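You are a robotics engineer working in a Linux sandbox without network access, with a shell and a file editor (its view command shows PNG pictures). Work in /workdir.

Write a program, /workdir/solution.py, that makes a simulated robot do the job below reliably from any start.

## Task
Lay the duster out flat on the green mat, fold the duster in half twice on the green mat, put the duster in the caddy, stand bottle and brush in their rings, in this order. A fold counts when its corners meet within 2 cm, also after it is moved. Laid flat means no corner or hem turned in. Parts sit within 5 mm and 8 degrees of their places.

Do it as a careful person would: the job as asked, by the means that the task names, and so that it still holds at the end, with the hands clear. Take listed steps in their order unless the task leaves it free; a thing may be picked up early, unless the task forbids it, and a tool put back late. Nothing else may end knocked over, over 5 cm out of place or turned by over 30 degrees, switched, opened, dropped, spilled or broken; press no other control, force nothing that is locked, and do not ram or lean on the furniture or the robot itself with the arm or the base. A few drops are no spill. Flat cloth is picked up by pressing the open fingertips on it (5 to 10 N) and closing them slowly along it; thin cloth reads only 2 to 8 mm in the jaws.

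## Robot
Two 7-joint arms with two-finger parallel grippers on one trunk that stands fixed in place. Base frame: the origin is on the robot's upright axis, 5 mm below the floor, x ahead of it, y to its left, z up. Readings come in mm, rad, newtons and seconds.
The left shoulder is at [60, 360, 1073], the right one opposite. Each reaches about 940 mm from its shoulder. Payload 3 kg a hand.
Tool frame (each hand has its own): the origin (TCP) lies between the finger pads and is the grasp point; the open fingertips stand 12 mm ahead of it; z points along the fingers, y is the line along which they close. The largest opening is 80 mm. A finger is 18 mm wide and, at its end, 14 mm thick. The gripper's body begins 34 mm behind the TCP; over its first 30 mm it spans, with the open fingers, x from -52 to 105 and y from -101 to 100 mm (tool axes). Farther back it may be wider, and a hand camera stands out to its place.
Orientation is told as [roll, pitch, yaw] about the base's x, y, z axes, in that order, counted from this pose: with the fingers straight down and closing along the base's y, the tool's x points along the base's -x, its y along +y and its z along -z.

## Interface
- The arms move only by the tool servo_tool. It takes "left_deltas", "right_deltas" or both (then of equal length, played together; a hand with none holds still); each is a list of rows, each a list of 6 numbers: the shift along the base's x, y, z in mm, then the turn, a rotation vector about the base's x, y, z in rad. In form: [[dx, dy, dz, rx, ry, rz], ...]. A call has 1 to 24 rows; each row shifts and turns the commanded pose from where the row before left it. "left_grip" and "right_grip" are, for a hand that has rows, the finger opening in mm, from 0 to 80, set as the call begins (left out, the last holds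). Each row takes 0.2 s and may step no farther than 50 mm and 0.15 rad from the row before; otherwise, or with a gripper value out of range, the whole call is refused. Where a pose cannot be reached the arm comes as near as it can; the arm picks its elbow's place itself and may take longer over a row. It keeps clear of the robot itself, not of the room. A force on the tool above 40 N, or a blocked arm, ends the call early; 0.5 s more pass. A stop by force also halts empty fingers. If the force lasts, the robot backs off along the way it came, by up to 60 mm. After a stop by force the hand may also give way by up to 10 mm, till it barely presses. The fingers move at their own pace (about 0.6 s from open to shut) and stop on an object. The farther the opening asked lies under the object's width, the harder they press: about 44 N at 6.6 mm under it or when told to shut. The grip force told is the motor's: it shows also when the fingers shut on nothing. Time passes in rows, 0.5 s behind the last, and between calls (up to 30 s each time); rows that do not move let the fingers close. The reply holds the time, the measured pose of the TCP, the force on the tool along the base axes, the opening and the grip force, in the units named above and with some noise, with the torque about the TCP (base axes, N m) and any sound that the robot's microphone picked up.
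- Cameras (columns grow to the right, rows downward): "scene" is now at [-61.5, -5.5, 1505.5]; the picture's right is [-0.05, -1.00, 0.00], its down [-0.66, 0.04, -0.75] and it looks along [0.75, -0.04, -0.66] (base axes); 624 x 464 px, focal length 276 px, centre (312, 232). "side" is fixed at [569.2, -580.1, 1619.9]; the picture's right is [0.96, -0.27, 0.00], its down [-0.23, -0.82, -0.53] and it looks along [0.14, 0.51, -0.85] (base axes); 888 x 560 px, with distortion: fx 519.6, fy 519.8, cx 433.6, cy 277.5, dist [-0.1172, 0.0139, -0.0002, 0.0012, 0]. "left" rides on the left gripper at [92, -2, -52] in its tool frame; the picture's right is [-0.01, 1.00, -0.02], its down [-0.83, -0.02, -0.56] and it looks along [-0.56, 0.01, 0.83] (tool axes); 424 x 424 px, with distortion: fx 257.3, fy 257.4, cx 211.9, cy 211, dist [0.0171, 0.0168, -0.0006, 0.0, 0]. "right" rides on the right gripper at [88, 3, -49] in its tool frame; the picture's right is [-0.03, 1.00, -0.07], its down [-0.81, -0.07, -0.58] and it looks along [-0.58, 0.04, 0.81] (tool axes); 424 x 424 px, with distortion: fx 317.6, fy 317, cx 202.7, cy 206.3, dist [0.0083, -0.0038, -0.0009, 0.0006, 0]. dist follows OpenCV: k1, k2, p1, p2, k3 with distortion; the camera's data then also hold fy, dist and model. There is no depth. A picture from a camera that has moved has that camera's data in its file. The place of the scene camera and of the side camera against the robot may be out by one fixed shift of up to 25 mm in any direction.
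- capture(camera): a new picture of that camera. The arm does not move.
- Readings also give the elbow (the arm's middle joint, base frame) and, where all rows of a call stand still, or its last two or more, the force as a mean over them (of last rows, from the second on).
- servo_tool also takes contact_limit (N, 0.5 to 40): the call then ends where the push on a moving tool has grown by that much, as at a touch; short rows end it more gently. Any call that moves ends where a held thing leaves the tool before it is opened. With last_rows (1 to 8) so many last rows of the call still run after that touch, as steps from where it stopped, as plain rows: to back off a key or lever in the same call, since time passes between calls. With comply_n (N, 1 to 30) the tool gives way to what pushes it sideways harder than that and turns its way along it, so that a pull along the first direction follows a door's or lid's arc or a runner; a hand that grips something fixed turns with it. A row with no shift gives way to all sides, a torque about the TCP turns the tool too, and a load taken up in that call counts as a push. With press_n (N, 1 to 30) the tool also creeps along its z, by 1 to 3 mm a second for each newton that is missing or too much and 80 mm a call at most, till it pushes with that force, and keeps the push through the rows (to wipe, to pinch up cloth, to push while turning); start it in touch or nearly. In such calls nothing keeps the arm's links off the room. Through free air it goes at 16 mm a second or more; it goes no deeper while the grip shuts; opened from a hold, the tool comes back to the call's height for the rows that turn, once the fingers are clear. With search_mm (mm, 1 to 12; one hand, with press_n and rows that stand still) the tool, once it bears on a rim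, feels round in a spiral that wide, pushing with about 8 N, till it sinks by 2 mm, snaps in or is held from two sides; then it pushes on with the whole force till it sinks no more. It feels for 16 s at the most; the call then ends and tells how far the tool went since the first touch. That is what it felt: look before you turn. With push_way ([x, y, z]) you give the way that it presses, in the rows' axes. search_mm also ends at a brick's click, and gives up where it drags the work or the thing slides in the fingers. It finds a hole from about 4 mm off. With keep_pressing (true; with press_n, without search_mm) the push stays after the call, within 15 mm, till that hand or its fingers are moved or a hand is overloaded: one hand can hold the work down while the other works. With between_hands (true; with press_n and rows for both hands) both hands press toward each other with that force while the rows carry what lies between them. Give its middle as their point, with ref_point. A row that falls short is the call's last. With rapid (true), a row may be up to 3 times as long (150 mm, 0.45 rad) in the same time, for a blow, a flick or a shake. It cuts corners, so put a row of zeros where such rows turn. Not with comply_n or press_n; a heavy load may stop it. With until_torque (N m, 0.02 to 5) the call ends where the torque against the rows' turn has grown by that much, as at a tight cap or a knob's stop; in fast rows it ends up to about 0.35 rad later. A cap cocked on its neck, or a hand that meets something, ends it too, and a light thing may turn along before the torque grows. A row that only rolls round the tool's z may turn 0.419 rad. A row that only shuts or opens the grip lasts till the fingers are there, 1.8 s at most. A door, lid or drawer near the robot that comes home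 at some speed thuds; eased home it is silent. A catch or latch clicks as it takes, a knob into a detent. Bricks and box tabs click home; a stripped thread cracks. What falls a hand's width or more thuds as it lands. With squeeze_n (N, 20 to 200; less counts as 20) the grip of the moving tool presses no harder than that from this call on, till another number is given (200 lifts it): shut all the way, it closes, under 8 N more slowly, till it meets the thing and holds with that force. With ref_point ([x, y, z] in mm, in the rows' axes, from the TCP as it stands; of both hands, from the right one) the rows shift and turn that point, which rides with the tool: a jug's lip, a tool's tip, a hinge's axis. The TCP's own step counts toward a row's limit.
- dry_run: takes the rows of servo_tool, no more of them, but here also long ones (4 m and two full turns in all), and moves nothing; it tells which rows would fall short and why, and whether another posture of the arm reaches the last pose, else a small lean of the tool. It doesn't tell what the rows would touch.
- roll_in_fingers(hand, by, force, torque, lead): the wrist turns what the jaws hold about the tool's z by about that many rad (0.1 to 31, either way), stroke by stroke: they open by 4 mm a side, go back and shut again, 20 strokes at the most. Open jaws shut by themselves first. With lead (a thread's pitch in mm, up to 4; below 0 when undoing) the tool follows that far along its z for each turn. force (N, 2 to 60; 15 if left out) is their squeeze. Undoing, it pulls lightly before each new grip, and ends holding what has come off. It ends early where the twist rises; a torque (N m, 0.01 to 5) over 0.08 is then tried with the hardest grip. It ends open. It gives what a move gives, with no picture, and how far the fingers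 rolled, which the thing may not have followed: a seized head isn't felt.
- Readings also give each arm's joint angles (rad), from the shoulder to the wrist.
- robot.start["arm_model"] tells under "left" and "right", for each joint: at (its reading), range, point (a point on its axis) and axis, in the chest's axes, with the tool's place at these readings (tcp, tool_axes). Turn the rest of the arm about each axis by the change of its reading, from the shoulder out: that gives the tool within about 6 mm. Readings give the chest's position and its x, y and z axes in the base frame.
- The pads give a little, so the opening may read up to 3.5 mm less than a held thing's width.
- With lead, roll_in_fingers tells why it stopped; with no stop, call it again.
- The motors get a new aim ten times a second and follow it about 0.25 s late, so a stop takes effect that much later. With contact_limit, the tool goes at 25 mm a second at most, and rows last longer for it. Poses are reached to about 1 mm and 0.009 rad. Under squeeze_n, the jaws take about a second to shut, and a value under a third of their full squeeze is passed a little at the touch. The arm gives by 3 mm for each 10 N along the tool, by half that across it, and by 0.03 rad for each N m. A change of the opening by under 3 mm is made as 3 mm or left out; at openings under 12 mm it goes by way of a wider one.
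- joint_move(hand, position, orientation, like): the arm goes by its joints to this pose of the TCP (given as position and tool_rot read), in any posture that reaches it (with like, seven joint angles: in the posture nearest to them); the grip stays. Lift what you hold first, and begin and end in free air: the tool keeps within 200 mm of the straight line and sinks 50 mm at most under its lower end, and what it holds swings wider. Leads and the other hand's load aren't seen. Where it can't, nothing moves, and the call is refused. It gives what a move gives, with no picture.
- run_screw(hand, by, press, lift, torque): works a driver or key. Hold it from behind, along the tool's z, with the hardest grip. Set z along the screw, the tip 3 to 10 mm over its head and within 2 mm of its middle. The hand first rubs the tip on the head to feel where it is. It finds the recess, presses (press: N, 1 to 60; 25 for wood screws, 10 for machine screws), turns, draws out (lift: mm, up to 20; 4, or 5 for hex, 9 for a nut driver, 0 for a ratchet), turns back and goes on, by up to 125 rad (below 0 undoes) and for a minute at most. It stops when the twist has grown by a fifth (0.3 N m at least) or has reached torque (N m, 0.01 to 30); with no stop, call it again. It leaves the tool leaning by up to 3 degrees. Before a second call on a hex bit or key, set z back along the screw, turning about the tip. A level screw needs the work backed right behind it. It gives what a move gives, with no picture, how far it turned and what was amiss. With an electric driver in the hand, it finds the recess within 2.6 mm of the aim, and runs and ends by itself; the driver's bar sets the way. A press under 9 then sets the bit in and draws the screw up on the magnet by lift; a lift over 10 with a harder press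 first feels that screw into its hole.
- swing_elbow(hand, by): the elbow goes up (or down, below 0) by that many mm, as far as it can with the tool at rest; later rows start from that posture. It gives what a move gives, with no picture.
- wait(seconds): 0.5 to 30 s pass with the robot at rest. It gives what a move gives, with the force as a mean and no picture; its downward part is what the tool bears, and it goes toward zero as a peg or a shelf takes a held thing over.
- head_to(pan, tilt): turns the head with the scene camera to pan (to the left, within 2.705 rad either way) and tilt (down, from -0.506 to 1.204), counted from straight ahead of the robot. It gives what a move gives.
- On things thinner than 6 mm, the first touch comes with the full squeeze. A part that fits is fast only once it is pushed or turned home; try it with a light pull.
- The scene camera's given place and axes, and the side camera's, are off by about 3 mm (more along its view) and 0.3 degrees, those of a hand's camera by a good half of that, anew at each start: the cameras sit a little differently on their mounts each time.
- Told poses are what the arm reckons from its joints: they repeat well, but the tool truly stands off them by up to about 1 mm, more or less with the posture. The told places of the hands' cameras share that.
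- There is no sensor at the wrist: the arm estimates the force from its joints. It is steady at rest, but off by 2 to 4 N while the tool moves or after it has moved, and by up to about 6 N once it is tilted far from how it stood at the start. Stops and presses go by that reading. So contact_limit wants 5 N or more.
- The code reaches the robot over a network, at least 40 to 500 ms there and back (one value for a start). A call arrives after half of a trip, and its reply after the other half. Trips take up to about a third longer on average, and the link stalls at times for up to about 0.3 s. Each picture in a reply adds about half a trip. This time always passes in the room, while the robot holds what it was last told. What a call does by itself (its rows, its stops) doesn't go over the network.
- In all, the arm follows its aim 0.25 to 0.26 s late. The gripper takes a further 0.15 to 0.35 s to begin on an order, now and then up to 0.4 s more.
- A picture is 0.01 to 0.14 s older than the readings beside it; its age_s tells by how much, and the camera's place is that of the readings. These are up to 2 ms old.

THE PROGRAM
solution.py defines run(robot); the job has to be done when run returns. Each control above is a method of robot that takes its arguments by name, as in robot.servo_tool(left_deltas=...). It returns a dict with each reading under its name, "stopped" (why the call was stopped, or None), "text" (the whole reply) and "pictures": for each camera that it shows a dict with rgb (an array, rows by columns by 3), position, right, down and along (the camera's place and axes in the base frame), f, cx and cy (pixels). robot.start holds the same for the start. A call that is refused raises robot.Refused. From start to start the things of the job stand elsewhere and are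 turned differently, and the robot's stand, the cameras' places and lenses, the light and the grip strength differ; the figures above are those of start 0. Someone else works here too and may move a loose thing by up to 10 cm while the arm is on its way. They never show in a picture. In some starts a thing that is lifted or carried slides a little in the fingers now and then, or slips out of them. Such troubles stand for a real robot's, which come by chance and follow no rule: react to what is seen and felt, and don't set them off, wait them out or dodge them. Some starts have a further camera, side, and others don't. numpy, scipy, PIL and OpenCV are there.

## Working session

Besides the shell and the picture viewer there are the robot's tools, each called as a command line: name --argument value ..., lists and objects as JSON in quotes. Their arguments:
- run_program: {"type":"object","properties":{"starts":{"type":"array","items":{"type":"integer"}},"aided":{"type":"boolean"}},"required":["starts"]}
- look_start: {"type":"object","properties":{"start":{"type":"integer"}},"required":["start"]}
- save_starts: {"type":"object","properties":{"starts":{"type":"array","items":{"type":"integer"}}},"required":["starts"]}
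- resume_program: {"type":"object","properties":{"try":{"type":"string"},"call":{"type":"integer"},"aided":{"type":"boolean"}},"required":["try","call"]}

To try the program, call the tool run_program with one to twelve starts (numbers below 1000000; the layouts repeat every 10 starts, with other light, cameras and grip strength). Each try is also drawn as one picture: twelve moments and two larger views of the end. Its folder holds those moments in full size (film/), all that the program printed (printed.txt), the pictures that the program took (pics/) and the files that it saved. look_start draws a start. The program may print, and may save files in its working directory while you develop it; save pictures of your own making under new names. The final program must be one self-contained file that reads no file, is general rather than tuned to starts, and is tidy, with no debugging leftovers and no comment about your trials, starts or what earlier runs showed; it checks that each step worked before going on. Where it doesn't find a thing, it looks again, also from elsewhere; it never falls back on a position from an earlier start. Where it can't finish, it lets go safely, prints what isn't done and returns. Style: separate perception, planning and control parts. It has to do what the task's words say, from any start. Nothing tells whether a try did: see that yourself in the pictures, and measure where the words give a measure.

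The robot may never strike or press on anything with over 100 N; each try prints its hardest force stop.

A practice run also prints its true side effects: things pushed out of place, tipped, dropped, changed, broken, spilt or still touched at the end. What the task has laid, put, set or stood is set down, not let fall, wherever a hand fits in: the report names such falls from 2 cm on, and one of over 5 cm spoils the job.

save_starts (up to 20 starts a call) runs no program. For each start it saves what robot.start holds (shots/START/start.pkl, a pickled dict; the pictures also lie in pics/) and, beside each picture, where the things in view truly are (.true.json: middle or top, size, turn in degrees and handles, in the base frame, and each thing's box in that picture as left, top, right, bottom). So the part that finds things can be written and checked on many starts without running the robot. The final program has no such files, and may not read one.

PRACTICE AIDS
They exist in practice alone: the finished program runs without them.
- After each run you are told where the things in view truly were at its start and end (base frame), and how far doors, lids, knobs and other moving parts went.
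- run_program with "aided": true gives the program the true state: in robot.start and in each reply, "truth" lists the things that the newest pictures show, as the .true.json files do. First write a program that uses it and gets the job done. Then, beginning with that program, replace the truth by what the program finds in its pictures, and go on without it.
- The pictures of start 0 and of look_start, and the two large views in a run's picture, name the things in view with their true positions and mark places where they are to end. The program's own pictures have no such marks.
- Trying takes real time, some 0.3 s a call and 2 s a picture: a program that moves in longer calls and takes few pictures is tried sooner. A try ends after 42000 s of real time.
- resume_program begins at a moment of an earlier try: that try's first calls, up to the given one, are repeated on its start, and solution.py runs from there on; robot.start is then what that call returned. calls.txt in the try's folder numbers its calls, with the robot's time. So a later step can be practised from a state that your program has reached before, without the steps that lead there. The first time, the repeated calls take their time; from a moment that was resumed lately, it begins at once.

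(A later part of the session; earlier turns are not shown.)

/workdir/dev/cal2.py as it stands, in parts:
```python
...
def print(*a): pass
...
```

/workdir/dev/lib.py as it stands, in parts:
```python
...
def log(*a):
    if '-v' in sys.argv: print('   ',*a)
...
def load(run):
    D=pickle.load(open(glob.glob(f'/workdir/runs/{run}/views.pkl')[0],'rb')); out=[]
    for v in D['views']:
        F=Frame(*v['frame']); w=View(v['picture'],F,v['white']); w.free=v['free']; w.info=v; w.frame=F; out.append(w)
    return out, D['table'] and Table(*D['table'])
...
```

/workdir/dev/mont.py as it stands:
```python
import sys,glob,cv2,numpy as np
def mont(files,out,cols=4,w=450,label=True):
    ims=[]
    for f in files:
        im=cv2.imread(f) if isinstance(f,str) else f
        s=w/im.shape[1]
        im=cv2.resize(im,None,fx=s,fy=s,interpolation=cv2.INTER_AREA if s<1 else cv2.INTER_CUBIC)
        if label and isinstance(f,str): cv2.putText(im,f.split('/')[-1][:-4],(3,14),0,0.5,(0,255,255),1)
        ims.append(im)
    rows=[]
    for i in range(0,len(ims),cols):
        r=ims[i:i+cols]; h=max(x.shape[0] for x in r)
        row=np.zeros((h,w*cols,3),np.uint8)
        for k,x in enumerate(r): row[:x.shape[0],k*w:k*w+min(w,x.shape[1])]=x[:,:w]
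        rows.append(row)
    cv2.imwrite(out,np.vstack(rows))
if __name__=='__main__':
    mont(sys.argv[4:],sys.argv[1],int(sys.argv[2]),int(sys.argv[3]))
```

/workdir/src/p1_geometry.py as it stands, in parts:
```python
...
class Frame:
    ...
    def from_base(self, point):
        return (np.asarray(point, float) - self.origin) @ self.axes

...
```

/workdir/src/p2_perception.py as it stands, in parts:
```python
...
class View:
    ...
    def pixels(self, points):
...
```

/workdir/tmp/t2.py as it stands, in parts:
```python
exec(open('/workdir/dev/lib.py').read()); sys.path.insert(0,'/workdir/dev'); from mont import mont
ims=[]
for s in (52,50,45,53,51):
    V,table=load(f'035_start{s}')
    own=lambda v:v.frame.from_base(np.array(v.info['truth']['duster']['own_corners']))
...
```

```bash
cd /workdir && cat dev/fs.py dev/f1.py dev/lg.sh dev/build.py; ls runs | tail -20; sh dev/lg.sh 035_start50 | head -30; cat runs/035_start50/calls.txt | sed -n 1,60p | cut -c1-170
```

```text
import sys,glob,re
for d in sorted(glob.glob(f'/workdir/runs/{sys.argv[1]}_*')):
    L=open(d+'/log.txt').read().split('\n'); out=[]; on=False; tugs=0
    for l in L:
        l=re.sub(r'^\[.*?\] *','',l)
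        if l.startswith('tug'): tugs+=1
        if l.startswith('hems'): on=True
        if l.startswith('TRUE'):
            g=re.findall(r'\d\d:\d+/\d+',l)
            if on and g and ('-a' in sys.argv or 'peek' not in l): out.append(l.split()[1]+' '+(l.split('STK ')[1] if 'STK' in l else ' '.join(g))+' top'+re.search(r'top (\d+)',l)[1])
        elif l.startswith('scooped'): out.append('scooped '+' '.join(re.findall(r'\((\d+\.\d), array',l)))
        elif re.match('STOP|SETBACK|.*Error|.*Setback|in bay|strayed T|stood|posture|say',l): out.append(re.sub(' +',' ',l.replace('array',''))[:130])
    print('==',d.split('start')[-1],'tugs',tugs,' | '.join(out))
import sys,glob,re,numpy as np
def nums(s): return [float(x) for x in re.findall(r'-?\d+\.?\d*',s)]
T=lambda l: np.array(eval(re.search(r'(\[\[.*?\]\])',l)[1])); R=[]
for r in sys.argv[1:]:
  for d in sorted(glob.glob(f'/workdir/runs/{r}_*')):
    L=[re.sub(r'^\[.*?\] *','',l) for l in open(d+'/log.txt')]
    try:
        i=[k for k,l in enumerate(L) if l.startswith('hems')][0]; j=[k for k,l in enumerate(L) if l.startswith('release')][0]
        rel=nums(L[j].split(']] ')[1]); Cr,Cf=[T(l) for l in L[j:] if l.startswith('TRUE')][:2]; t=nums(L[j-1])
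        seen=[nums(l)[2:] or [np.nan]*2 for l in L[i:j] if l.startswith('corner')][-2:]
    except Exception as e: print(d,e); continue
    o=[]
    for k,(n,f) in enumerate(((0,1),(3,2))):
        o.append(f"tail {t[k]:+.0f} miss {t[2+2*k]:+.0f} l {Cr[n,2]-rel[3+4*k]:.0f} seen-b {seen[k][0]-Cf[f,0]:+.0f},{seen[k][1]-Cf[f,1]:+.0f} t-x {Cf[n,0]-rel[1+4*k]:.0f} gap {(Cf[n]-Cf[f]).tolist()}".replace(', ',','))
        R.append([t[k],t[2+2*k],Cr[n,2]-rel[3+4*k],Cf[n,0]-rel[1+4*k],*(Cf[n]-Cf[f])])
    print(d.split('start')[-1],' | '.join(o))
R=np.array(R); A=np.c_[R[:,:2],np.ones(len(R))]
for name,y in (('l',R[:,2]),('t-x',R[:,3]),('gap',R[:,4])):
    c=np.linalg.lstsq(A,y,rcond=None)[0]; print(name,c.round(2),'sd',y.std().round(1),'->',(y-A@c).std().round(1))
for d in /workdir/runs/$1_*; do echo "== ${d##*_}"; grep -v -E '^\s+(~|\^|try: _run|File .* in run$)|^$|Traceback|no plan' $d/log.txt | grep -E "${2:-.}" | sed -E 's/^\[ *[0-9]+\/ *([0-9]+)\.[0-9]\]/\1/; s/array//g; s/np.float64//g; s/ +/ /g; s/\[ /[/g; s/, /,/g' | cut -c1-${3:-220}; done
import sys,glob,re
src="".join(open(f).read().rstrip()+"\n\n\n" for f in sorted(glob.glob('/workdir/src/p*.py'))).rstrip()+"\n"
if sys.argv[1:]==['final']:
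    src="".join(l for l in src.splitlines(True) if not l.rstrip().endswith('#D'))
else:
    src+=open('/workdir/dev/tail.py').read()+"".join(open(f).read() for f in sys.argv[1:])
compile(src,'solution.py','exec'); open('/workdir/solution.py','w').write(src); print(len(src.splitlines()),'lines')

import ast,builtins,symtable
G={}; import os; os.chdir('/workdir/tmp'); exec(compile(src,'solution.py','exec'),G)
def walk(t):
    for y in t.get_symbols():
        if t.get_name()!='top' and y.is_global() and y.is_referenced() and y.get_name() not in G and not hasattr(builtins,y.get_name()): print('UNDEFINED',t.get_name(),y.get_name())
    for c in t.get_children(): walk(c)
walk(symtable.symtable(src,'s','exec'))
tree=ast.parse(src); attrs={}
for c in [n for n in tree.body if isinstance(n,ast.ClassDef)]:
    attrs[c.name]=set(dir(G[c.name]))|{n.attr for n in ast.walk(c) if isinstance(n,ast.Attribute) and isinstance(n.ctx,ast.Store)}
for c in tree.body:
    for n in ast.walk(c):
        if isinstance(n,ast.Attribute):
            o=ast.unparse(n.value).split('.')[-1]; k={'rig':'Rig','planner':'Planner','job':'Job','chart':'Chart','quad':'Quad','self':getattr(c,'name',None)}.get(o)
            if k in attrs and n.attr not in attrs[k] and k!='_Spy': print('NO ATTR',n.lineno,ast.unparse(n))
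033_start49
033_start51
033_start52
033_start55
033_start65
034_start43
034_start45
034_start46
034_start48
034_start52
035_start45
035_start48
035_start50
035_start51
035_start52
035_start53
035_start54
035_start56
035_start57
035_start59
== *
1 1.8 s servo_tool
2 4.0 s servo_tool
3 4.0 s capture
4 4.2 s capture
5 9.2 s servo_tool
6 9.2 s capture
7 11.9 s servo_tool
8 11.9 s capture
9 16.1 s servo_tool
10 18.0 s servo_tool
11 20.0 s servo_tool
12 21.1 s servo_tool
13 22.3 s servo_tool
14 25.6 s servo_tool
15 25.6 s capture
16 25.8 s capture
17 29.5 s servo_tool
18 29.6 s capture
19 30.0 s capture
20 33.8 s servo_tool
21 36.9 s servo_tool
22 37.0 s capture
23 39.2 s servo_tool
24 39.3 s capture
25 44.8 s servo_tool
26 45.9 s servo_tool
27 47.7 s servo_tool
28 48.9 s servo_tool
29 54.2 s servo_tool
30 55.7 s servo_tool
31 57.0 s servo_tool
32 63.2 s servo_tool
33 63.3 s capture
34 66.8 s servo_tool
35 68.7 s servo_tool
36 70.5 s servo_tool
37 71.6 s servo_tool
38 74.2 s servo_tool
39 75.4 s servo_tool
40 78.2 s servo_tool
41 78.3 s capture
42 81.5 s servo_tool
43 82.7 s servo_tool
44 85.2 s servo_tool
45 86.4 s servo_tool
46 87.9 s servo_tool
47 89.3 s servo_tool
48 93.9 s servo_tool
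49 94.0 s capture
50 98.6 s servo_tool
51 99.8 s servo_tool
52 101.5 s servo_tool
53 102.7 s servo_tool
54 104.3 s servo_tool
55 105.6 s servo_tool
56 110.3 s servo_tool
57 110.3 s capture
58 115.2 s servo_tool
59 116.4 s servo_tool
60 118.1 s servo_toolgrep: /workdir/runs/035_start50_*/log.txt: No such file or directory
```

```bash
cd /workdir && grep -n -B4 -A3 STOP runs/035_start50/log.txt | cut -c1-260; python dev/fs.py 035 -a; ls runs/035_start50 runs/035_start50/film; cat runs/035_start50/*.txt | grep -i -E "force|stop" | head
```

```text
3-[  30/ 39.2]   TRUE v2 [[-49, -269, 2], [70, -298, 3], [-54, -145, 4], [-190, -303, 4]] open 0.36 top 59
4-[  30/ 39.2] tip error [0.7 4.9] [ 0.3 -1. ] 2.55
5-[  30/ 39.2] no plan left -11.49
6-[  30/ 39.2] tug right [ -49. -152.] [ 73. 127.] 0.5
7:[  54/ 55.7]   STOP servo_tool stopped in row 5 (right hand): the force on the tool passed its limit at 49 N (the readings are from after the stop); the commanded pose is now the me
8-[  60/ 63.2]   TRUE v3 [[-44, -316, 3], [201, -183, 3], [78, 102, 8], [-183, -58, 5]] open 0.91 top 26
9-[  60/ 63.2] quad [  10.2 -111. ] 0.5 [326. 312. 290. 304.] [11.  3.  1.  9.] 12 0.93
10-[  60/ 63.2] tug right [-179.  -64.] [-189.   45.] 0.0
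== 45 tugs 7 scooped 2.9 2.9 | peek 01:49/34 23:46/29 top44 | v13 01:24/17 23:18/16 top29 | v14 01:23/15 23:30/7 top23 | v15 01:23/15 23:30/7 top23 | scooped 5.8 | peek 01:23/15 23:41/27 top59 | peek 01:23/16 03:27/18 13:38/8 23:76/75 top79 | v17 [9,-14,12][2,-2,16][-9,0,21] 25/23 top49 | v18 [8,-11,18][2,2,22][-9,6,25] 27/24 top46 | v19 [9,-11,21][3,3,25][-8,6,28] 30/24 top47 | scooped 9.4 | peek [7,-12,4][2,4,13][-7,13,14] 31/29 top59 | peek [7,-14,2][0,0,13][-10,10,15] 32/30 top281 | peek [7,-15,2][1,0,13][-9,10,14] 32/30 top84 | v20 [6,-17,12][1,-1,18][-11,3,18] 27/26 top51 | in bay [-12.3 -14.4] -0.04 [157. 163. 154. 160.] [-12.5 -11.8]
== 48 tugs 7 scooped 2.9 2.9 | peek 01:47/23 23:35/23 top44 | v13 01:10/3 23:13/10 top21 | v14 01:9/3 23:14/13 top17 | v15 01:10/4 23:15/13 top17 | scooped 5.3 | peek 01:10/4 23:23/9 top55 | peek [-3,-1,8][3,-13,32][-10,3,30] 35/21 top67 | v17 [-3,-1,6][9,-8,13][-7,4,13] 20/20 top40 | v18 [-2,1,11][7,-5,19][-11,9,17] 23/23 top39 | scooped 9.6 | peek [-5,-2,0][7,-3,8][-8,16,7] 25/25 top51 | peek [-4,0,-1][5,-8,7][-6,16,9] 26/26 top272 | peek [-6,-2,-1][7,-7,7][-9,14,8] 26/26 top75 | v19 [-9,-6,6][-2,-10,14][-21,7,11] 25/25 top42 | in bay [-13.2 -8.4] -0.0 [153. 160. 156. 159.] [-12.8 -5.5]
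== 50 tugs 6 STOP servo_tool stopped in row 5 (right hand): the force on the tool passed its limit at 49 N (the readings are from after the sto | scooped 2.6 2.9 | peek 01:45/30 23:45/28 top44 | v12 01:26/18 23:12/8 top28 | v13 01:25/17 23:24/4 top23 | scooped 4.9 | peek 01:25/17 23:16/11 top53 | peek [4,-16,18][-8,-1,39][-18,0,37] 41/27 top69 | v15 [6,-15,10][-1,0,13][-15,2,14] 27/27 top48 | v16 [7,-14,15][0,4,18][-15,7,18] 31/30 top45 | v17 [6,-13,17][-2,4,19][-16,8,19] 30/30 top45 | scooped 8.7 | peek [8,-12,2][2,7,8][-10,17,14] 36/34 top57 | peek [9,-15,1][3,5,9][-12,14,15] 38/35 top278 | peek [10,-14,1][4,6,9][-12,14,15] 38/35 top82 | v18 [3,-18,11][-8,-1,13][-22,6,10] 35/35 top50 | in bay [-15.2 -7.8] -0.03 [158. 169. 152. 160.] [-14.2 -1.5]
== 51 tugs 6 scooped 2.7 2.7 | peek 01:40/14 23:74/64 top43 | v12 01:21/6 23:18/17 top23 | v13 01:21/8 23:19/19 top22 | scooped 5.1 | peek 01:20/7 23:35/20 top55 | peek [-6,2,19][-9,-20,51][-12,-1,42] 55/22 top68 | v15 [-4,2,11][10,-18,18][-7,3,16] 27/26 top44 | v16 [-4,5,17][8,-13,23][-9,9,21] 27/27 top41 | v17 [-3,5,19][7,-12,25][-8,9,22] 29/26 top40 | scooped 9.3 | peek [-6,1,7][7,-14,7][-9,12,16] 31/30 top60 | peek [-7,1,5][5,-18,5][-13,6,18] 33/30 top284 | peek [-7,0,6][7,-17,6][-14,5,20] 33/30 top89 | v18 [-6,-12,12][3,-31,18][-11,-7,15] 36/31 top43 | in bay [-11.4 -8. ] -0.05 [153. 169. 160. 169.] [-10.8 -8.8]
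== 52 tugs 6 scooped 3.1 2.7 | peek 01:37/29 23:41/24 top41 | v12 01:27/21 23:13/9 top25 | v13 01:27/21 23:26/0 top22 | scooped 6.1 | peek 01:27/21 23:40/24 top61 | peek [3,-21,16][-1,-2,23][-55,10,45] 72/66 top75 | v15 [6,-19,7][2,3,9][-7,9,9] 32/32 top45 | v16 [6,-17,17][0,8,15][-10,16,16] 36/36 top44 | v17 [7,-17,17][1,9,16][-9,16,16] 36/36 top44 | scooped 8.5 | peek [8,-17,-1][4,10,8][-8,21,15] 44/41 top59 | peek [7,-19,-5][3,7,9][-8,17,16] 45/40 top280 | peek [8,-18,-4][3,7,8][-9,17,16] 45/40 top84 | v18 [-4,-20,16][-8,5,11][-21,10,10] 35/35 top51 | in bay [-14.1 -9.7] 0.04 [162. 162. 154. 156.] [-12.4 -7.1]
== 53 tugs 6 scooped 2.9 3.1 | peek 01:49/31 23:75/42 top69 | v12 01:27/11 23:24/22 top29 | v13 01:26/10 23:34/13 top27 | scooped 5.3 | peek 01:26/10 23:18/17 top54 | peek [4,-10,23][-17,10,30][-24,-2,45] 51/29 top71 | v15 [6,-9,17][-14,14,13][-16,1,18] 31/31 top50 | v16 [10,-6,29][-12,20,20][-16,9,26] 35/33 top48 | v17 [9,-5,29][-13,20,20][-17,9,27] 34/33 top48 | scooped 9.7 | peek [6,-14,13][-14,18,16][-17,7,16] 38/38 top59 | peek [1,-18,11][-17,15,15][-20,5,12] 38/38 top281 | peek [1,-17,12][-16,17,14][-19,5,12] 38/38 top83 | v18 [5,-20,24][-15,2,32][-22,-10,32] 40/30 top55 | in bay [-21.2 14.8] 0.03 [152. 158. 155. 162.] [-22.1 14.8]
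== 54 tugs 6 scooped 3.0 3.2 | peek 01:52/35 23:50/32 top44 | v12 01:21/14 23:11/6 top22 | v13 01:20/14 23:12/3 top17 | v14 01:20/14 23:19/6 top17 | scooped 7.0 | peek 01:20/14 23:23/14 top61 | peek [1,-15,14][3,-13,27][-29,-7,58] 65/33 top63 | v16 [2,-15,6][6,-4,14][-7,-3,16] 18/15 top42 | v17 [3,-11,15][7,0,21][-8,5,24] 26/18 top41 | v18 [3,-10,16][8,1,22][-6,5,25] 26/18 top42 | scooped 9.8 | peek [-2,-15,1][-1,-6,17][-13,3,11] 23/21 top58 | peek [-5,-15,-1][-6,-9,15][-14,3,10] 23/20 top276 | peek [-4,-15,0][-5,-9,16][-13,2,10] 22/19 top81 | v19 [-8,-16,6][-4,-3,13][-23,1,13] 26/23 top45 | in bay [-11.2 -15.5] -0.03 [162. 161. 149. 149.] [-10. -11.5]
== 56 tugs 8 scooped 2.7 3.1 | peek 01:45/24 23:46/27 top43 | v14 01:14/5 23:10/3 top23 | v15 01:14/5 23:28/10 top17 | scooped 5.1 | peek 01:14/5 23:18/11 top50 | peek [2,-5,13][-2,-6,24][-9,-1,23] 25/12 top60 | v17 [3,-5,8][1,-4,15][-8,0,18] 20/12 top45 | v18 [6,-1,15][3,3,23][-8,7,27] 29/17 top43 | v19 [6,-1,15][2,2,23][-8,7,26] 28/16 top43 | scooped 10.1 | peek [2,-6,4][-1,-3,10][-12,5,9] 19/18 top55 | peek [1,-8,3][-3,-7,9][-15,3,8] 21/20 top274 | peek [2,-8,3][-2,-6,8][-14,5,8] 21/21 top79 | v20 [1,-9,7][-8,-3,15][-22,2,16] 27/26 top43 | in bay [-14.3 -10.1] -0.05 [161. 160. 149. 159.] [-14. -8.]
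== 57 tugs 6 scooped 3.1 3.1 | peek 01:41/17 23:40/26 top40 | v12 01:7/2 23:10/8 top16 | v13 01:8/4 23:12/11 top17 | v14 01:8/4 23:12/11 top17 | scooped 5.5 | peek 01:8/4 23:17/9 top51 | peek [-2,2,7][3,-15,23][-14,0,34] 37/23 top59 | v16 [-2,2,6][7,-8,14][-9,1,15] 18/18 top37 | v17 [-1,5,10][7,-3,19][-12,8,24] 28/21 top36 | scooped 9.9 | peek [-3,3,2][3,-4,12][-14,11,13] 23/23 top55 | peek [-2,4,2][-2,-7,11][-16,11,12] 23/23 top274 | peek [-3,3,2][1,-7,11][-17,9,12] 24/24 top78 | v18 [-11,5,6][-3,-3,14][-27,12,14] 32/29 top44 | in bay [-11.9 -7.1] 0.01 [163. 166. 156. 157.] [-9.8 -4.5]
== 59 tugs 9 scooped 3.0 3.0 | peek 01:59/43 23:42/25 top43 | v15 01:23/20 23:20/17 top23 | v16 01:24/21 23:28/9 top17 | scooped 6.3 | peek 01:24/21 23:24/22 top61 | peek [5,-21,11][-15,-1,13][-62,8,56] 85/72 top67 | v18 [7,-20,5][11,-1,7][11,2,12] 23/22 top36 | v19 [8,-17,14][12,3,13][10,7,17] 25/24 top36 | v20 [7,-17,14][11,3,13][10,7,18] 25/24 top37 | scooped 9.0 | peek [8,-17,-4][15,7,10][11,15,15] 37/31 top55 | peek [8,-18,-6][15,3,13][8,9,20] 38/27 top280 | peek [9,-18,-6][15,3,12][7,10,19] 38/28 top82 | v21 [0,-24,6][8,0,6][4,3,11] 27/27 top43 | in bay [-11. -10.9] 0.04 [170. 171. 139. 147.] [-5.5 -5.9]
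runs/035_start50:
c10.png
c11.png
c14.png
calls.txt
film
film.png
log.txt
pics
printed.txt
solution.py
v01.png
v02.png
v03.png
v04.png
v05.png
v06.png
v07.png
v08.png
v09.png
v12.png
v13.png
v15.png
v16.png
v17.png
v18.png
views.pkl

runs/035_start50/film:
00_0s.png
01_16s.png
02_37s.png
03_63s.png
04_82s.png
05_106s.png
06_132s.png
07_172s.png
08_204s.png
09_241s.png
10_289s.png
11_330s.png
[  54/ 55.7]   STOP servo_tool stopped in row 5 (right hand): the force on the tool passed its limit at 49 N (the readings are from after the stop); the commanded pose is now the me
```

View /workdir/runs/035_start56/film.png

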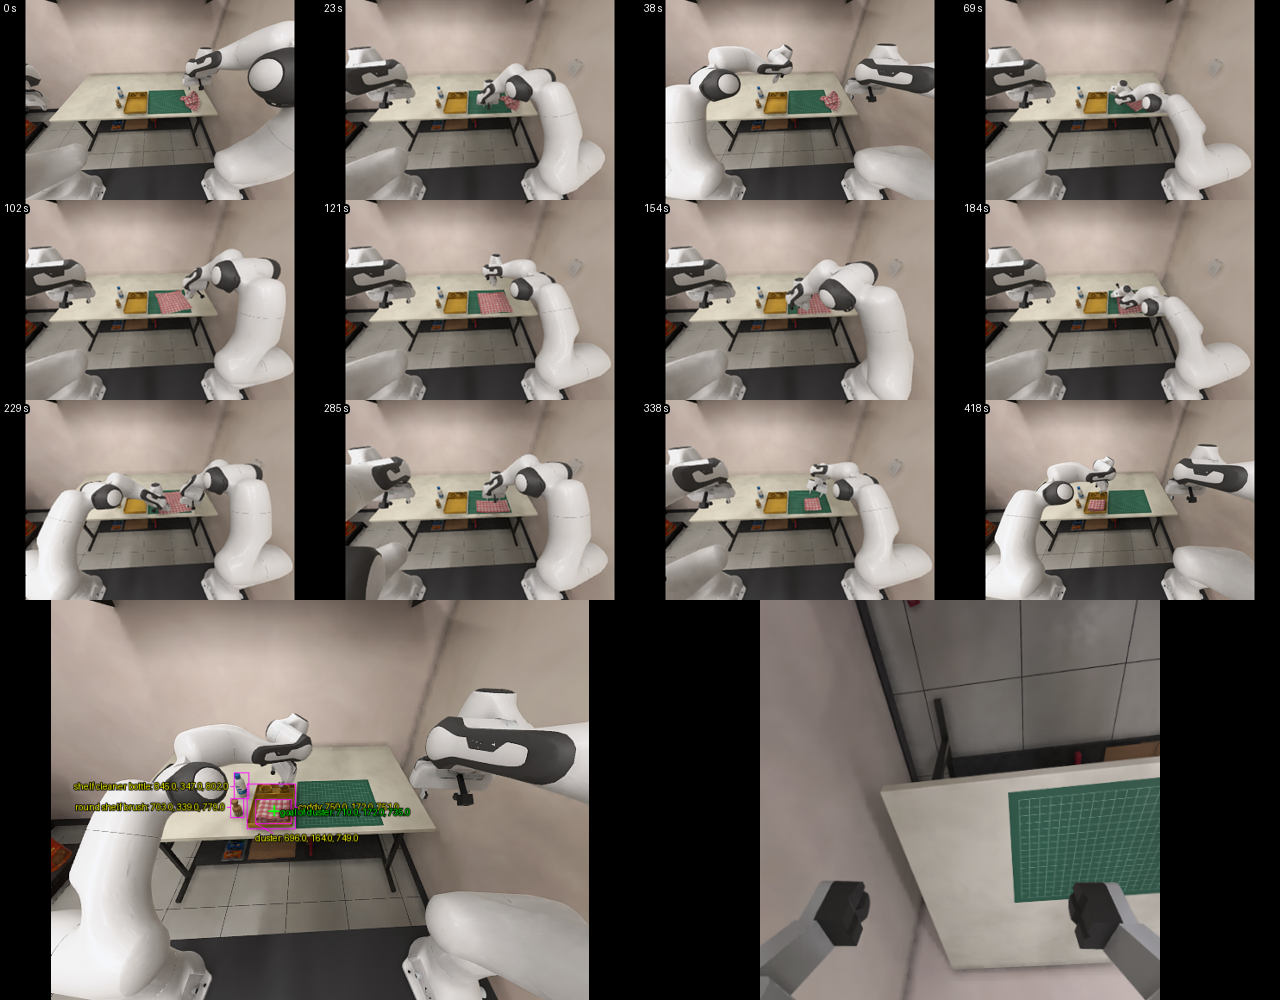

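```bash
cd /workdir && python dev/mont.py tmp/m.png 4 400 runs/035_start56/v1[01].png runs/035_start56/v1[45789].png runs/035_start56/v20.png; python - <<'E'
import pickle
D=pickle.load(open('/workdir/runs/035_start56/views.pkl','rb'))
t=D['views'][-1]['truth']
for k in ('duster','caddy','caddy_top','round shelf brush','shelf cleaner bottle'): print(k,t[k])
print(list(t))
E
```

```text
duster {'name': 'duster', 'centre': [696.0, 164.0, 749.0], 'corners': [[634.0, 239.0, 765.0], [611.0, 96.0, 738.0], [760.0, 85.0, 754.0], [778.0, 238.0, 746.0]], 'top_z': 774.0, 'own_corners': [[611.0, 105.0, 745.0], [611.0, 96.0, 738.0], [633.0, 92.0, 754.0], [619.0, 98.0, 753.0]], 'lies_open': 0.24}
caddy {'name': 'caddy', 'centre': [750.0, 172.0, 751.0], 'size': [210.0, 290.0, 40.0], 'yaw': -90.0, 'tilt': 0, 'foot_top_z': [731.0, 771.0]}
caddy_top {'name': 'caddy', 'top': [710.0, 172.0, 735.0], 'size': [200.0, 200.0], 'yaw': -90.0}
round shelf brush {'name': 'round shelf brush', 'centre': [703.0, 339.0, 779.0], 'size': [42.0, 42.0, 96.0], 'yaw': -67.0, 'tilt': 0, 'foot_top_z': [731.0, 827.0]}
shelf cleaner bottle {'name': 'shelf cleaner bottle', 'centre': [845.0, 347.0, 802.0], 'size': [49.0, 49.0, 142.0], 'yaw': -115.0, 'tilt': 0, 'foot_top_z': [731.0, 873.0]}
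['duster', 'green mat_top', 'caddy_top', 'caddy', 'shelf cleaner bottle', 'round shelf brush']
```

View /workdir/tmp/m.png

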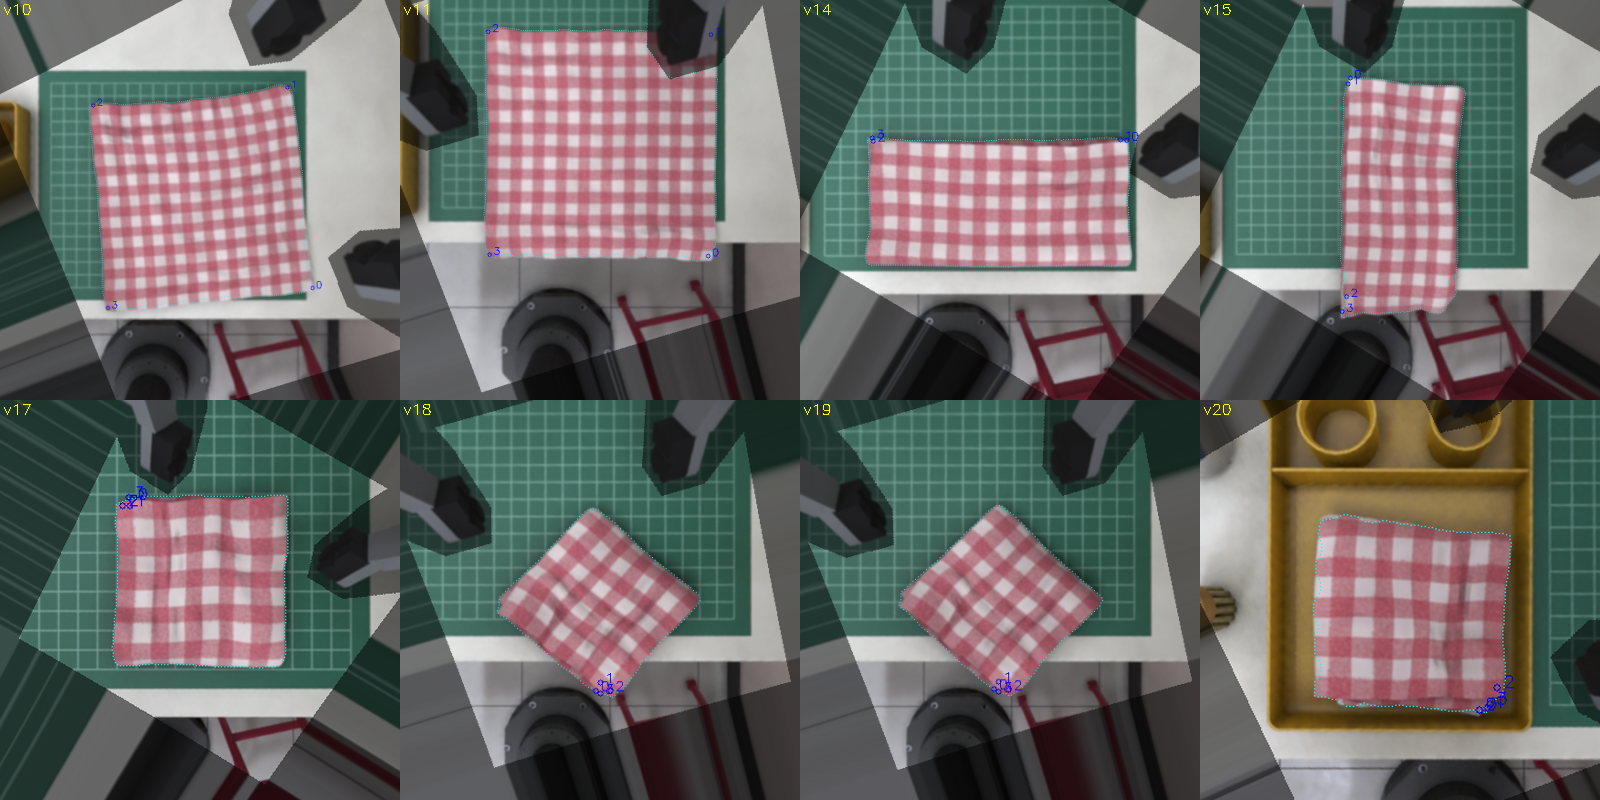

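```bash
cd /workdir && cat > tmp/a1.py <<'E'
exec(open('/workdir/dev/lib.py').read())
ims=[]
for s in (45,50,51,57):
    V,T=load(f'035_start{s}')
    L=open(f'/workdir/runs/035_start{s}/log.txt').read().split('\n')
    ts=[float(l.split('/')[1].split(']')[0]) for l in L if '] corner' in l]
    for t in ts:
        v=min(V,key=lambda v:abs(v.info['t']-t)); im=v.picture['rgb'][...,::-1].copy()
        C=v.frame.from_base(np.array(v.info['truth']['duster']['own_corners']))
        for i,p in enumerate(v.pixels(C)): cv2.circle(im,tuple(int(x) for x in p),4,(255,0,0),1); cv2.putText(im,str(i),(int(p[0])+6,int(p[1])),0,.5,(255,0,0))
        cv2.putText(im,f"{s} {v.info['camera']}",(5,15),0,.5,(0,255,255)); ims.append(im)
cv2.imwrite('/workdir/tmp/m.png',np.vstack([np.hstack(ims[:4]),np.hstack(ims[4:8])]))
E
python tmp/a1.py
```

```text
(no output)
```

View /workdir/tmp/m.png

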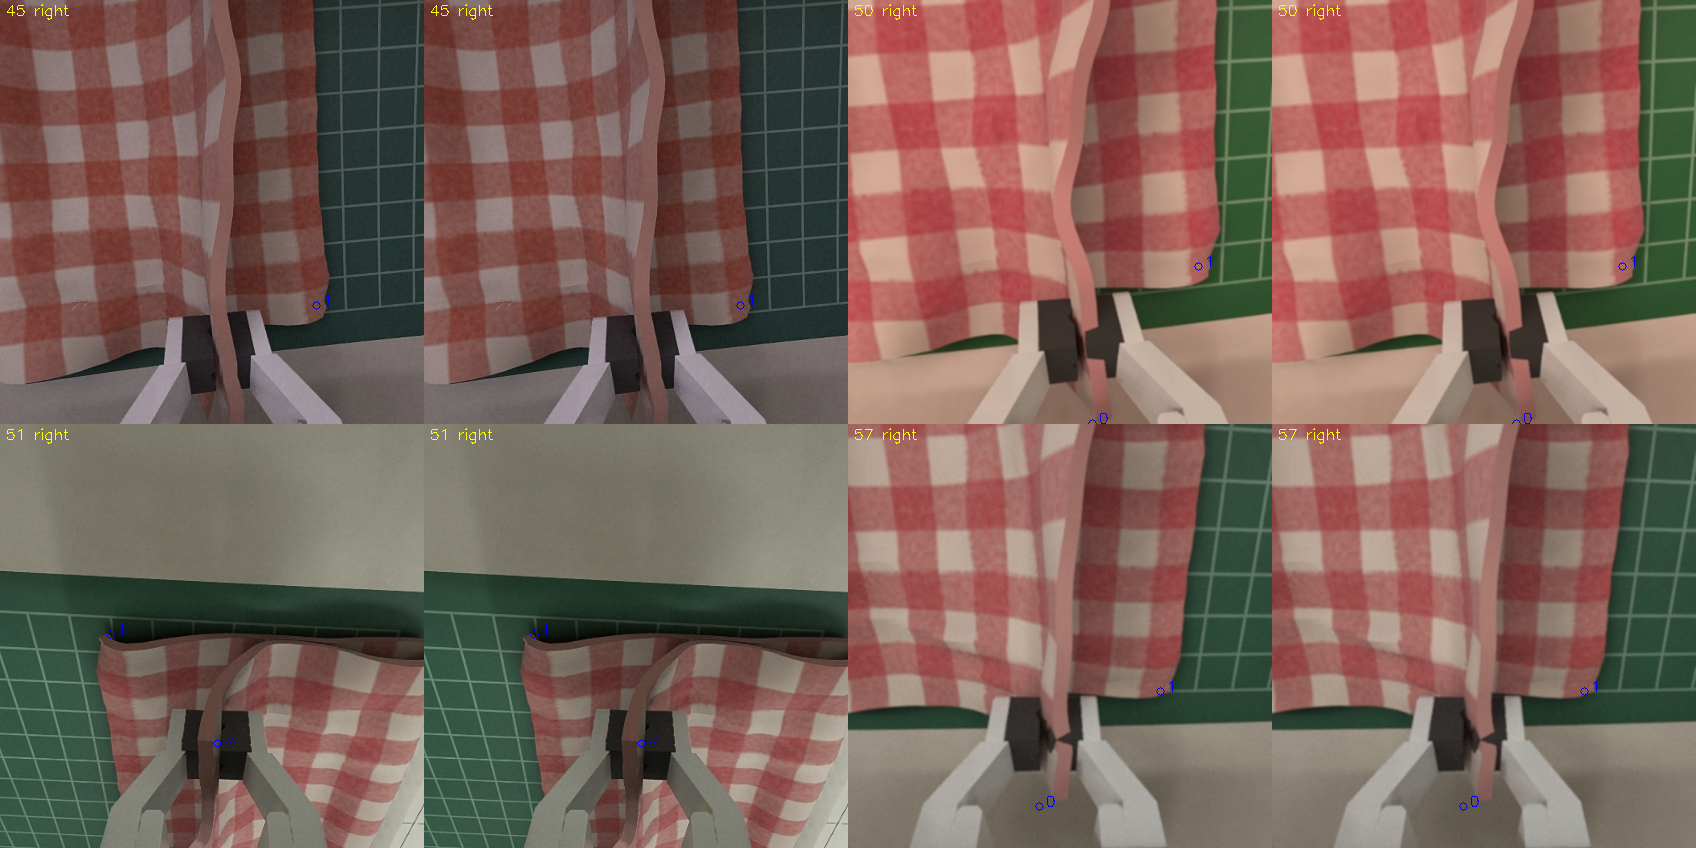

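```bash
cd /workdir && python dev/f1.py 034 035; cat > tmp/a2.py <<'E'
import sys,glob,re,numpy as np
def nums(s): return [float(x) for x in re.findall(r'-?\d+\.?\d*',s)]
T=lambda l: np.array(eval(re.search(r'(\[\[.*?\]\])',l)[1]))
for r in sys.argv[1:]:
  for d in sorted(glob.glob(f'/workdir/runs/{r}_*')):
    L=[re.sub(r'^\[.*?\] *','',l) for l in open(d+'/log.txt')]
    i=[k for k,l in enumerate(L) if l.startswith('hems')][0]
    C=T([l for l in L[:i] if l.startswith('TRUE')][-1]); h=nums(L[i]); j=[k for k,l in enumerate(L) if l.startswith('scooped')][0]; s=nums(L[j]); D=T(L[j+1])
    print(d[-2:],'R hem',h[2],C[0],'in jaws',(D[0]-s[1:4]).round(),'y',s[4:7],'far mv',(D[1]-C[1])[0],'| L hem',h[0],C[3],'in jaws',(D[3]-s[8:11]).round(),'y',s[11:14],(D[2]-C[2])[0])
E
python tmp/a2.py 035
```

```text
45 R hem -231.0 [-229 -192   -6] in jaws [-16. -22.   1.] y [9.0, 0.0, 4.0] far mv 0 | L hem -230.0 [-229  122   -1] in jaws [-9. 16. 14.] y [10.0, -0.0, 0.0] 0
48 R hem -238.4 [-237 -185  -11] in jaws [-11. -10.  10.] y [-10.0, 0.0, -2.0] far mv 0 | L hem -238.2 [-232  129   -4] in jaws [-6. 29.  6.] y [10.0, -0.0, -0.0] 0
50 R hem -241.6 [-231 -185  -12] in jaws [ -4. -19.   5.] y [9.0, 0.0, 4.0] far mv 0 | L hem -239.5 [-233  123   -6] in jaws [-7. 20. 14.] y [10.0, -0.0, -0.0] 0
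51 R hem -236.9 [-232 -181  -13] in jaws [ -8. -18.   8.] y [-10.0, 0.0, -2.0] far mv 0 | L hem -233.9 [-231  129   -1] in jaws [-11.  25.  11.] y [10.0, -0.0, 0.0] 0
52 R hem -239.7 [-227 -180   -9] in jaws [ -0. -19.  -0.] y [-10.0, 0.0, -2.0] far mv 0 | L hem -232.7 [-228  123    2] in jaws [-7. 18. 12.] y [10.0, 0.0, -0.0] 0
53 R hem -235.1 [-230 -208  -12] in jaws [-17. -21.   2.] y [10.0, -0.0, 2.0] far mv 0 | L hem -233.6 [-232  106   -3] in jaws [-11.  15.  17.] y [10.0, -0.0, -2.0] 0
54 R hem -234.1 [-227 -201  -23] in jaws [-12. -17.  10.] y [-10.0, -0.0, -2.0] far mv 0 | L hem -234.1 [-232  111   -4] in jaws [-7. 19. 13.] y [10.0, 0.0, -0.0] 0
56 R hem -236.5 [-232 -190   -7] in jaws [-10. -18.  10.] y [-10.0, 0.0, -2.0] far mv 0 | L hem -232.4 [-229  124   -3] in jaws [-8. 17. 14.] y [10.0, 0.0, -0.0] 0
57 R hem -236.4 [-230 -186  -10] in jaws [ -9. -13.   9.] y [9.0, -0.0, 4.0] far mv 0 | L hem -233.1 [-227  125  -19] in jaws [-8. 25.  5.] y [10.0, 0.0, 0.0] 0
59 R hem -235.9 [-229 -187  -19] in jaws [-11. -19.   9.] y [-10.0, 0.0, -2.0] far mv 0 | L hem -234.9 [-229  120   -5] in jaws [-9. 14.  8.] y [10.0, -0.0, 0.0] 0Traceback (most recent call last):
  File "/workdir/dev/f1.py", line 14, in <module>
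    o.append(f"tail {t[k]:+.0f} miss {t[2+2*k]:+.0f} l {Cr[n,2]-rel[3+4*k]:.0f} seen-b {seen[k][0]-Cf[f,0]:+.0f},{seen[k][1]-Cf[f,1]:+.0f} t-x {Cf[n,0]-rel[1+4*k]:.0f} gap {(Cf[n]-Cf[f]).tolist()}".replace(', ',','))
                                      ~^^^^^^^
IndexError: list index out of range
```

```bash
cd /workdir && ls runs | awk -F_ '{print $1}' | uniq -c | tr '\n' ' '; echo; for d in $(ls -d runs/0[012]*_* | awk -F_ '!s[$1]++'); do echo "$d $(grep -c -i pinch $d/solution.py) $(wc -l < $d/solution.py)"; done | tr '\n' ';'; echo; ls dev tmp | head -80 | tr '\n' ' '; for r in 002 003 004 005; do for d in runs/${r}_*; do echo "== $d"; head -c 900 $d/printed.txt; done; done 2>/dev/null | cut -c1-200 | head -60
```

```text
      1 002       6 003       1 004       1 005      12 006      12 007       1 008       1 009       1 010       1 011       1 012       1 013       1 014       1 015       1 016       1 017       1 018       1 019      12 020      10 021       1 022       2 023       2 024       2 025       2 026       1 027       1 028       2 029      10 030       7 031       2 032       8 033       5 034      10 035 
runs/002_start0 0 113;runs/003_start0 3 252;runs/004_start8 2 273;runs/005_start8 3 285;runs/006_start1 3 338;runs/007_start0 4 410;runs/008_start18 5 421;runs/009_start18 5 421;runs/010_start18 5 452;runs/011_start18 5 466;runs/012_start18 5 447;runs/013_start18 5 439;runs/014_start18 5 449;runs/015_start18 5 486;runs/016_start18 5 480;runs/017_start18 5 485;runs/018_start18 5 483;runs/019_start18 5 482;runs/020_start10 5 488;runs/021_start40 3 1104;runs/022_start48 3 1103;runs/023_start47 9 1135;runs/024_start47 0 1130;runs/025_start47 0 1130;runs/026_start47 0 1133;runs/027_start48 0 2;runs/028_start48 0 1139;runs/029_start47 0 1238;
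dev: base.py build.py cal1.py cal2.py e1.py e10.py e11.py e12.py e13.py e2.py e3.py e4.py e5.py e6.py e7.py e8.py e9.py ed.py f1.py f2.py fs.py kin.py lg.sh lib.py m2.py mont.py show.py sp.py st.py tail.py test_plan.py test_static.py x1.py x2.py x3.py x4.py  tmp: a.png a1.py a2.py b.png e.py log.txt m.png src_028 src_030 t.py t1.py t2.py t3.py == runs/002_start0
<class 'list'> ['Refused', 'start']
[     2s real, 2.2s] over right p=[737.0, -392.9, 944.8] cmd=[ 737.  -392.9  944.8] rot=[0.005, 0.298, 0.004] F=[-2.6, 0.4, 0.3] w=80.0 gf=0.0 q=[-0.026, 0.726, -0.03, 1.278, 0.01, 1.436, -0.056] stop
time_s: 2.2
left_position: [619.1, 209.4, 1090.2]
left_tool_rot: [0.0, 0.0, 0.0]
left_ft_force: [-0.2, 0.0, -0.9]
left_moment: [-0.08, -0.04, 0.02]
left_gripper_width: 80.0
left_finger_force: 0.0
left_joint angles: [0.166, 0.08, 0.101, 1.918, -0.009, 1.143, 0.271]
left_elbow: [164.0, 334.1, 1381.2]
right_position: [737.0, -392.9, 944.8]
right_tool_rot: [0.005, 0.298, 0.004]
right_ft_force: [-2.6, 0.4, 0.3]
right_moment: [-0.05, -0.04, 0.07]
right_gripper_width: 80.0
right_finger_force: 0.0
right_joint angles: [-0.026, 0.726, -0.03, 1.278, 0.01, 1.436, -0.056]
right_elbow: [331.0, -368.9, 1254.0]
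right joints allow a turn about the tool's z of== runs/003_start0
[     2s] look right : own=[[747, -414, 747], [868, -434, 748], [732, -291, 749], [609, -460, 749]] c=[757.0, -393.0, 763.0] top=804.0 open=0.36 {}
[     5s] look right heap: own=[[747, -414, 747], [868, -434, 748], [732, -291, 749], [609, -460, 749]] c=[757.0, -393.0, 763.0] top=804.0 open=0.36 {}
[   18s/11.7] pressed: right p=[736.0, -303.0, 761.2] F=[-1.5, -0.6, 7.4] w=40.0 gf=0.0 
[   38s/17.4] shut: right p=[736.5, -302.7, 761.6] F=[0.9, -0.3, 7.0] w=7.0 gf=17.8 
   short right [ 736.5 -282.7  801.6] [ 735.  -283.1  797.5] time_s: 18.6
left_position: [449.7, 329.4, 1049.9]
left_tool_rot: [0.0, 0.0, -0.499]
left_ft_force: [1.4, 0.7, -1.1]
left_moment: [-0.05, 0.07, 0.08]
left_gripper_width: 80.0
left_finger_force: 0.1
left_joint angles: [0.117, -0.457, -0.038, 2.595, -0.019, 1.004, -0.407]
left_elbow: [-5.1, 370.9, 139
[    74s] look right dragged: own=[[714, -345, 748], [844, -170,== runs/003_start1
[     3s] look right : own=[[815, -294, 745], [937, -311, 745], [765, -173, 747], [689, -323, 748]] c=[824.0, -272.0, 763.0] top=801.0 open=0.32 {}
[     5s] look right heap: own=[[815, -294, 745], [937, -311, 745], [765, -173, 747], [689, -323, 748]] c=[824.0, -272.0, 763.0] top=801.0 open=0.32 {}
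[   18s/12.3] pressed: right p=[771.1, -183.1, 758.5] F=[0.0, 1.9, 6.2] w=40.1 gf=0.7 
[   23s/13.8] shut: right p=[772.1, -182.5, 758.5] F=[-0.8, 2.2, 6.3] w=3.7 gf=35.9 
[    53s] look right dragged: own=[[812, -219, 745], [879, 68, 745], [594, 169, 749], [534, -121, 734]] c=[704.0, -24.0, 746.0] top=756.0 open=0.89 {}
[   67s/34.9] pressed: left p=[601.0, 158.5, 757.1] F=[-1.3, -0.7, 5.3] w=40.0 gf=0.1 | right p=[543.0, -115.9, 755.4] F=[-3.4, 0.8, 4.9] w=39.4 gf=0.0 
[   87s/40.8] shut: left p=[601.8, 158.6, 757.0] F=[0.0, -0.3, 7.3] w=3.2 gf=35.7 | right p=[543.9, -115.6, 720.2] F=[0.8, 1== runs/003_start2
[     2s] look right : own=[[777, -391, 747], [872, -480, 748], [825, -267, 749], [646, -338, 750]] c=[795.0, -375.0, 764.0] top=803.0 open=0.34 {}
[     4s] look right heap: own=[[777, -391, 747], [872, -480, 748], [825, -267, 749], [646, -338, 750]] c=[795.0, -375.0, 764.0] top=803.0 open=0.34 {}
[   17s/11.4] pressed: right p=[822.2, -277.9, 760.5] F=[1.6, 1.2, 6.1] w=40.1 gf=0.3 
[   36s/17.1] shut: right p=[822.9, -277.6, 760.6] F=[-0.5, 0.9, 6.9] w=4.0 gf=12.3 
[    64s] look right dragged: own=[[808, -390, 748], [920, -112, 748], [645, 28, 750], [553, -251, 750]] c=[731.0, -181.0, 749.0] top=762.0 open=0.88 {}
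[   77s/38.1] pressed: left p=[649.3, 16.9, 757.0] F=[-4.4, 2.7, 7.4] w=40.1 gf=0.6 | right p=[564.4, -246.2, 760.2] F=[-0.5, -0.1, 5.0] w=39.9 gf=0.1 
[  102s/43.8] shut: left p=[650.4, 16.7, 757.1] F=[-2.3, 0.9, 6.6] w=3.1 gf=37.1 | right p=[564.5, -246.2, 760.1] F=[-2.0, == runs/003_start4
[     2s] look right : own=[[671, -418, 742], [751, -511, 742], [724, -240, 744], [542, -360, 743]] c=[687.0, -403.0, 756.0] top=799.0 open=0.42 {}
[     5s] look right heap: own=[[671, -418, 742], [751, -511, 742], [724, -240, 744], [542, -360, 743]] c=[687.0, -403.0, 756.0] top=799.0 open=0.42 {}
[   16s/13.4] pressed: right p=[721.4, -251.6, 754.5] F=[0.3, 1.3, 6.2] w=40.0 gf=0.1 
[   34s/19.3] shut: right p=[721.5, -251.5, 754.7] F=[-0.8, 2.3, 5.9] w=4.3 gf=8.7 
   short right [ 721.5 -231.5  794.7] [ 721.  -231.7  790.3] time_s: 20.6
left_position: [449.9, 330.6, 1050.4]
left_tool_rot: [-0.007, 0.002, -0.496]
left_ft_force: [-0.1, -1.1, 0.0]
left_moment: [0.04, 0.02, -0.03]
left_gripper_width: 80.0
left_finger_force: 0.0
```

```bash
cd /workdir && for i in 6 7 8 9 10 11 12; do echo "--- e$i"; grep -n -i -E "pinch|stack|scoop|^#" dev/e$i.py | cut -c1-170 | head -5; done; sed -n 1,60p dev/x2.py | cut -c1-200; grep -n "hems\|scooped\|release\|at edge" runs/035_start57/log.txt | cut -c1-60; tail -1 runs/035_start57/log.txt
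```

```text
--- e6
--- e7
10:    pinch(g, {"right": (p, R0)}, zt, opening=opening)
--- e8
--- e9
--- e10
--- e11
--- e12
X={}
def _run(robot):
    job = Job(robot); rig = job.rig; P = job.planner; P.table = Box(np.array([5000., 0]), 0, 1, 0, 0)
    cases = [("up", upright(a), upright(b), a, b) for a, b in ((0,0),(-1.57,1.57),(1.57,-1.57),(-3,3),(-.8,.8))]
    cases += [("jaws%.1f"%d, level_jaws(0,d,sl,fl), level_jaws(0,d,sr,fr), (sl,fl), (sr,fr)) for d in (.72,1.8) for sl,fl,sr,fr in ((0,1,0,-1),(0,1,-.4,-1),(-.4,1,.4,-1))]
    for n, L, R, a, b in cases:
      for dx in ((0, 150) if n == "up" else (0,)):
        try:
            job.approach(P.choose("right", [(0, [Pose(np.array([600.+dx, -330, 150]), R),Pose(np.array([600.+dx, -200, 150]), R)])]), alone=False)
            job.approach(P.choose("left", [(0, [Pose(np.array([600., 60, 150]), L)])]), alone=False)
            rig.glide({"right": [Pose(np.array([600.+dx, -50, 150]), R)]}, step=12)
            l, r = rig.pose("left"), rig.pose("right")
            log(n, a, b, dx, l.point - r.point, "flange", (l.point-207*l.axes[:,2]) - (r.point-207*r.axes[:,2]), "palm", round(cdist(held_at(l,PALM[:53]),held_at(r,PALM[:53])).min()), [t[t.find("("):]
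            rig.glide({"right": [Pose(np.array([600.+dx, -330, 150]), R)]})
        except Exception as e: log(n, a, b, e)
31:[ 176/190.5] hems {'left': array([-233.1,   96. ]), 'righ
32:[ 193/208.2] scooped [(3.1, array([-201.2, -163.1,   37.4
37:[ 226/217.9] release [[3.0, 3.0], [-2.0, 3.0]] [(3.1, arr
43:[ 262/245.6] at edge [1.6 2.5] -0.05 [[-235.0, -97.0], [-
46:[ 279/262.7] at edge [ 1.7 -0.7] -0.03 [[-233.0, -103.0],
48:[ 292/274.1] scooped [(5.5, array([-199. ,  -27.5,   38.1
51:[ 321/284.7] release [[21.0, -10.0]] [(5.5, array([-22.1,
57:[ 371/317.1] at edge [-0.9  5. ] 0.03 [[-132.0, -144.0], 
62:[ 396/339.2] scooped [(9.9, array([-200.5,  -28.2,   37.8
[ 469/361.1] END calls 165
```

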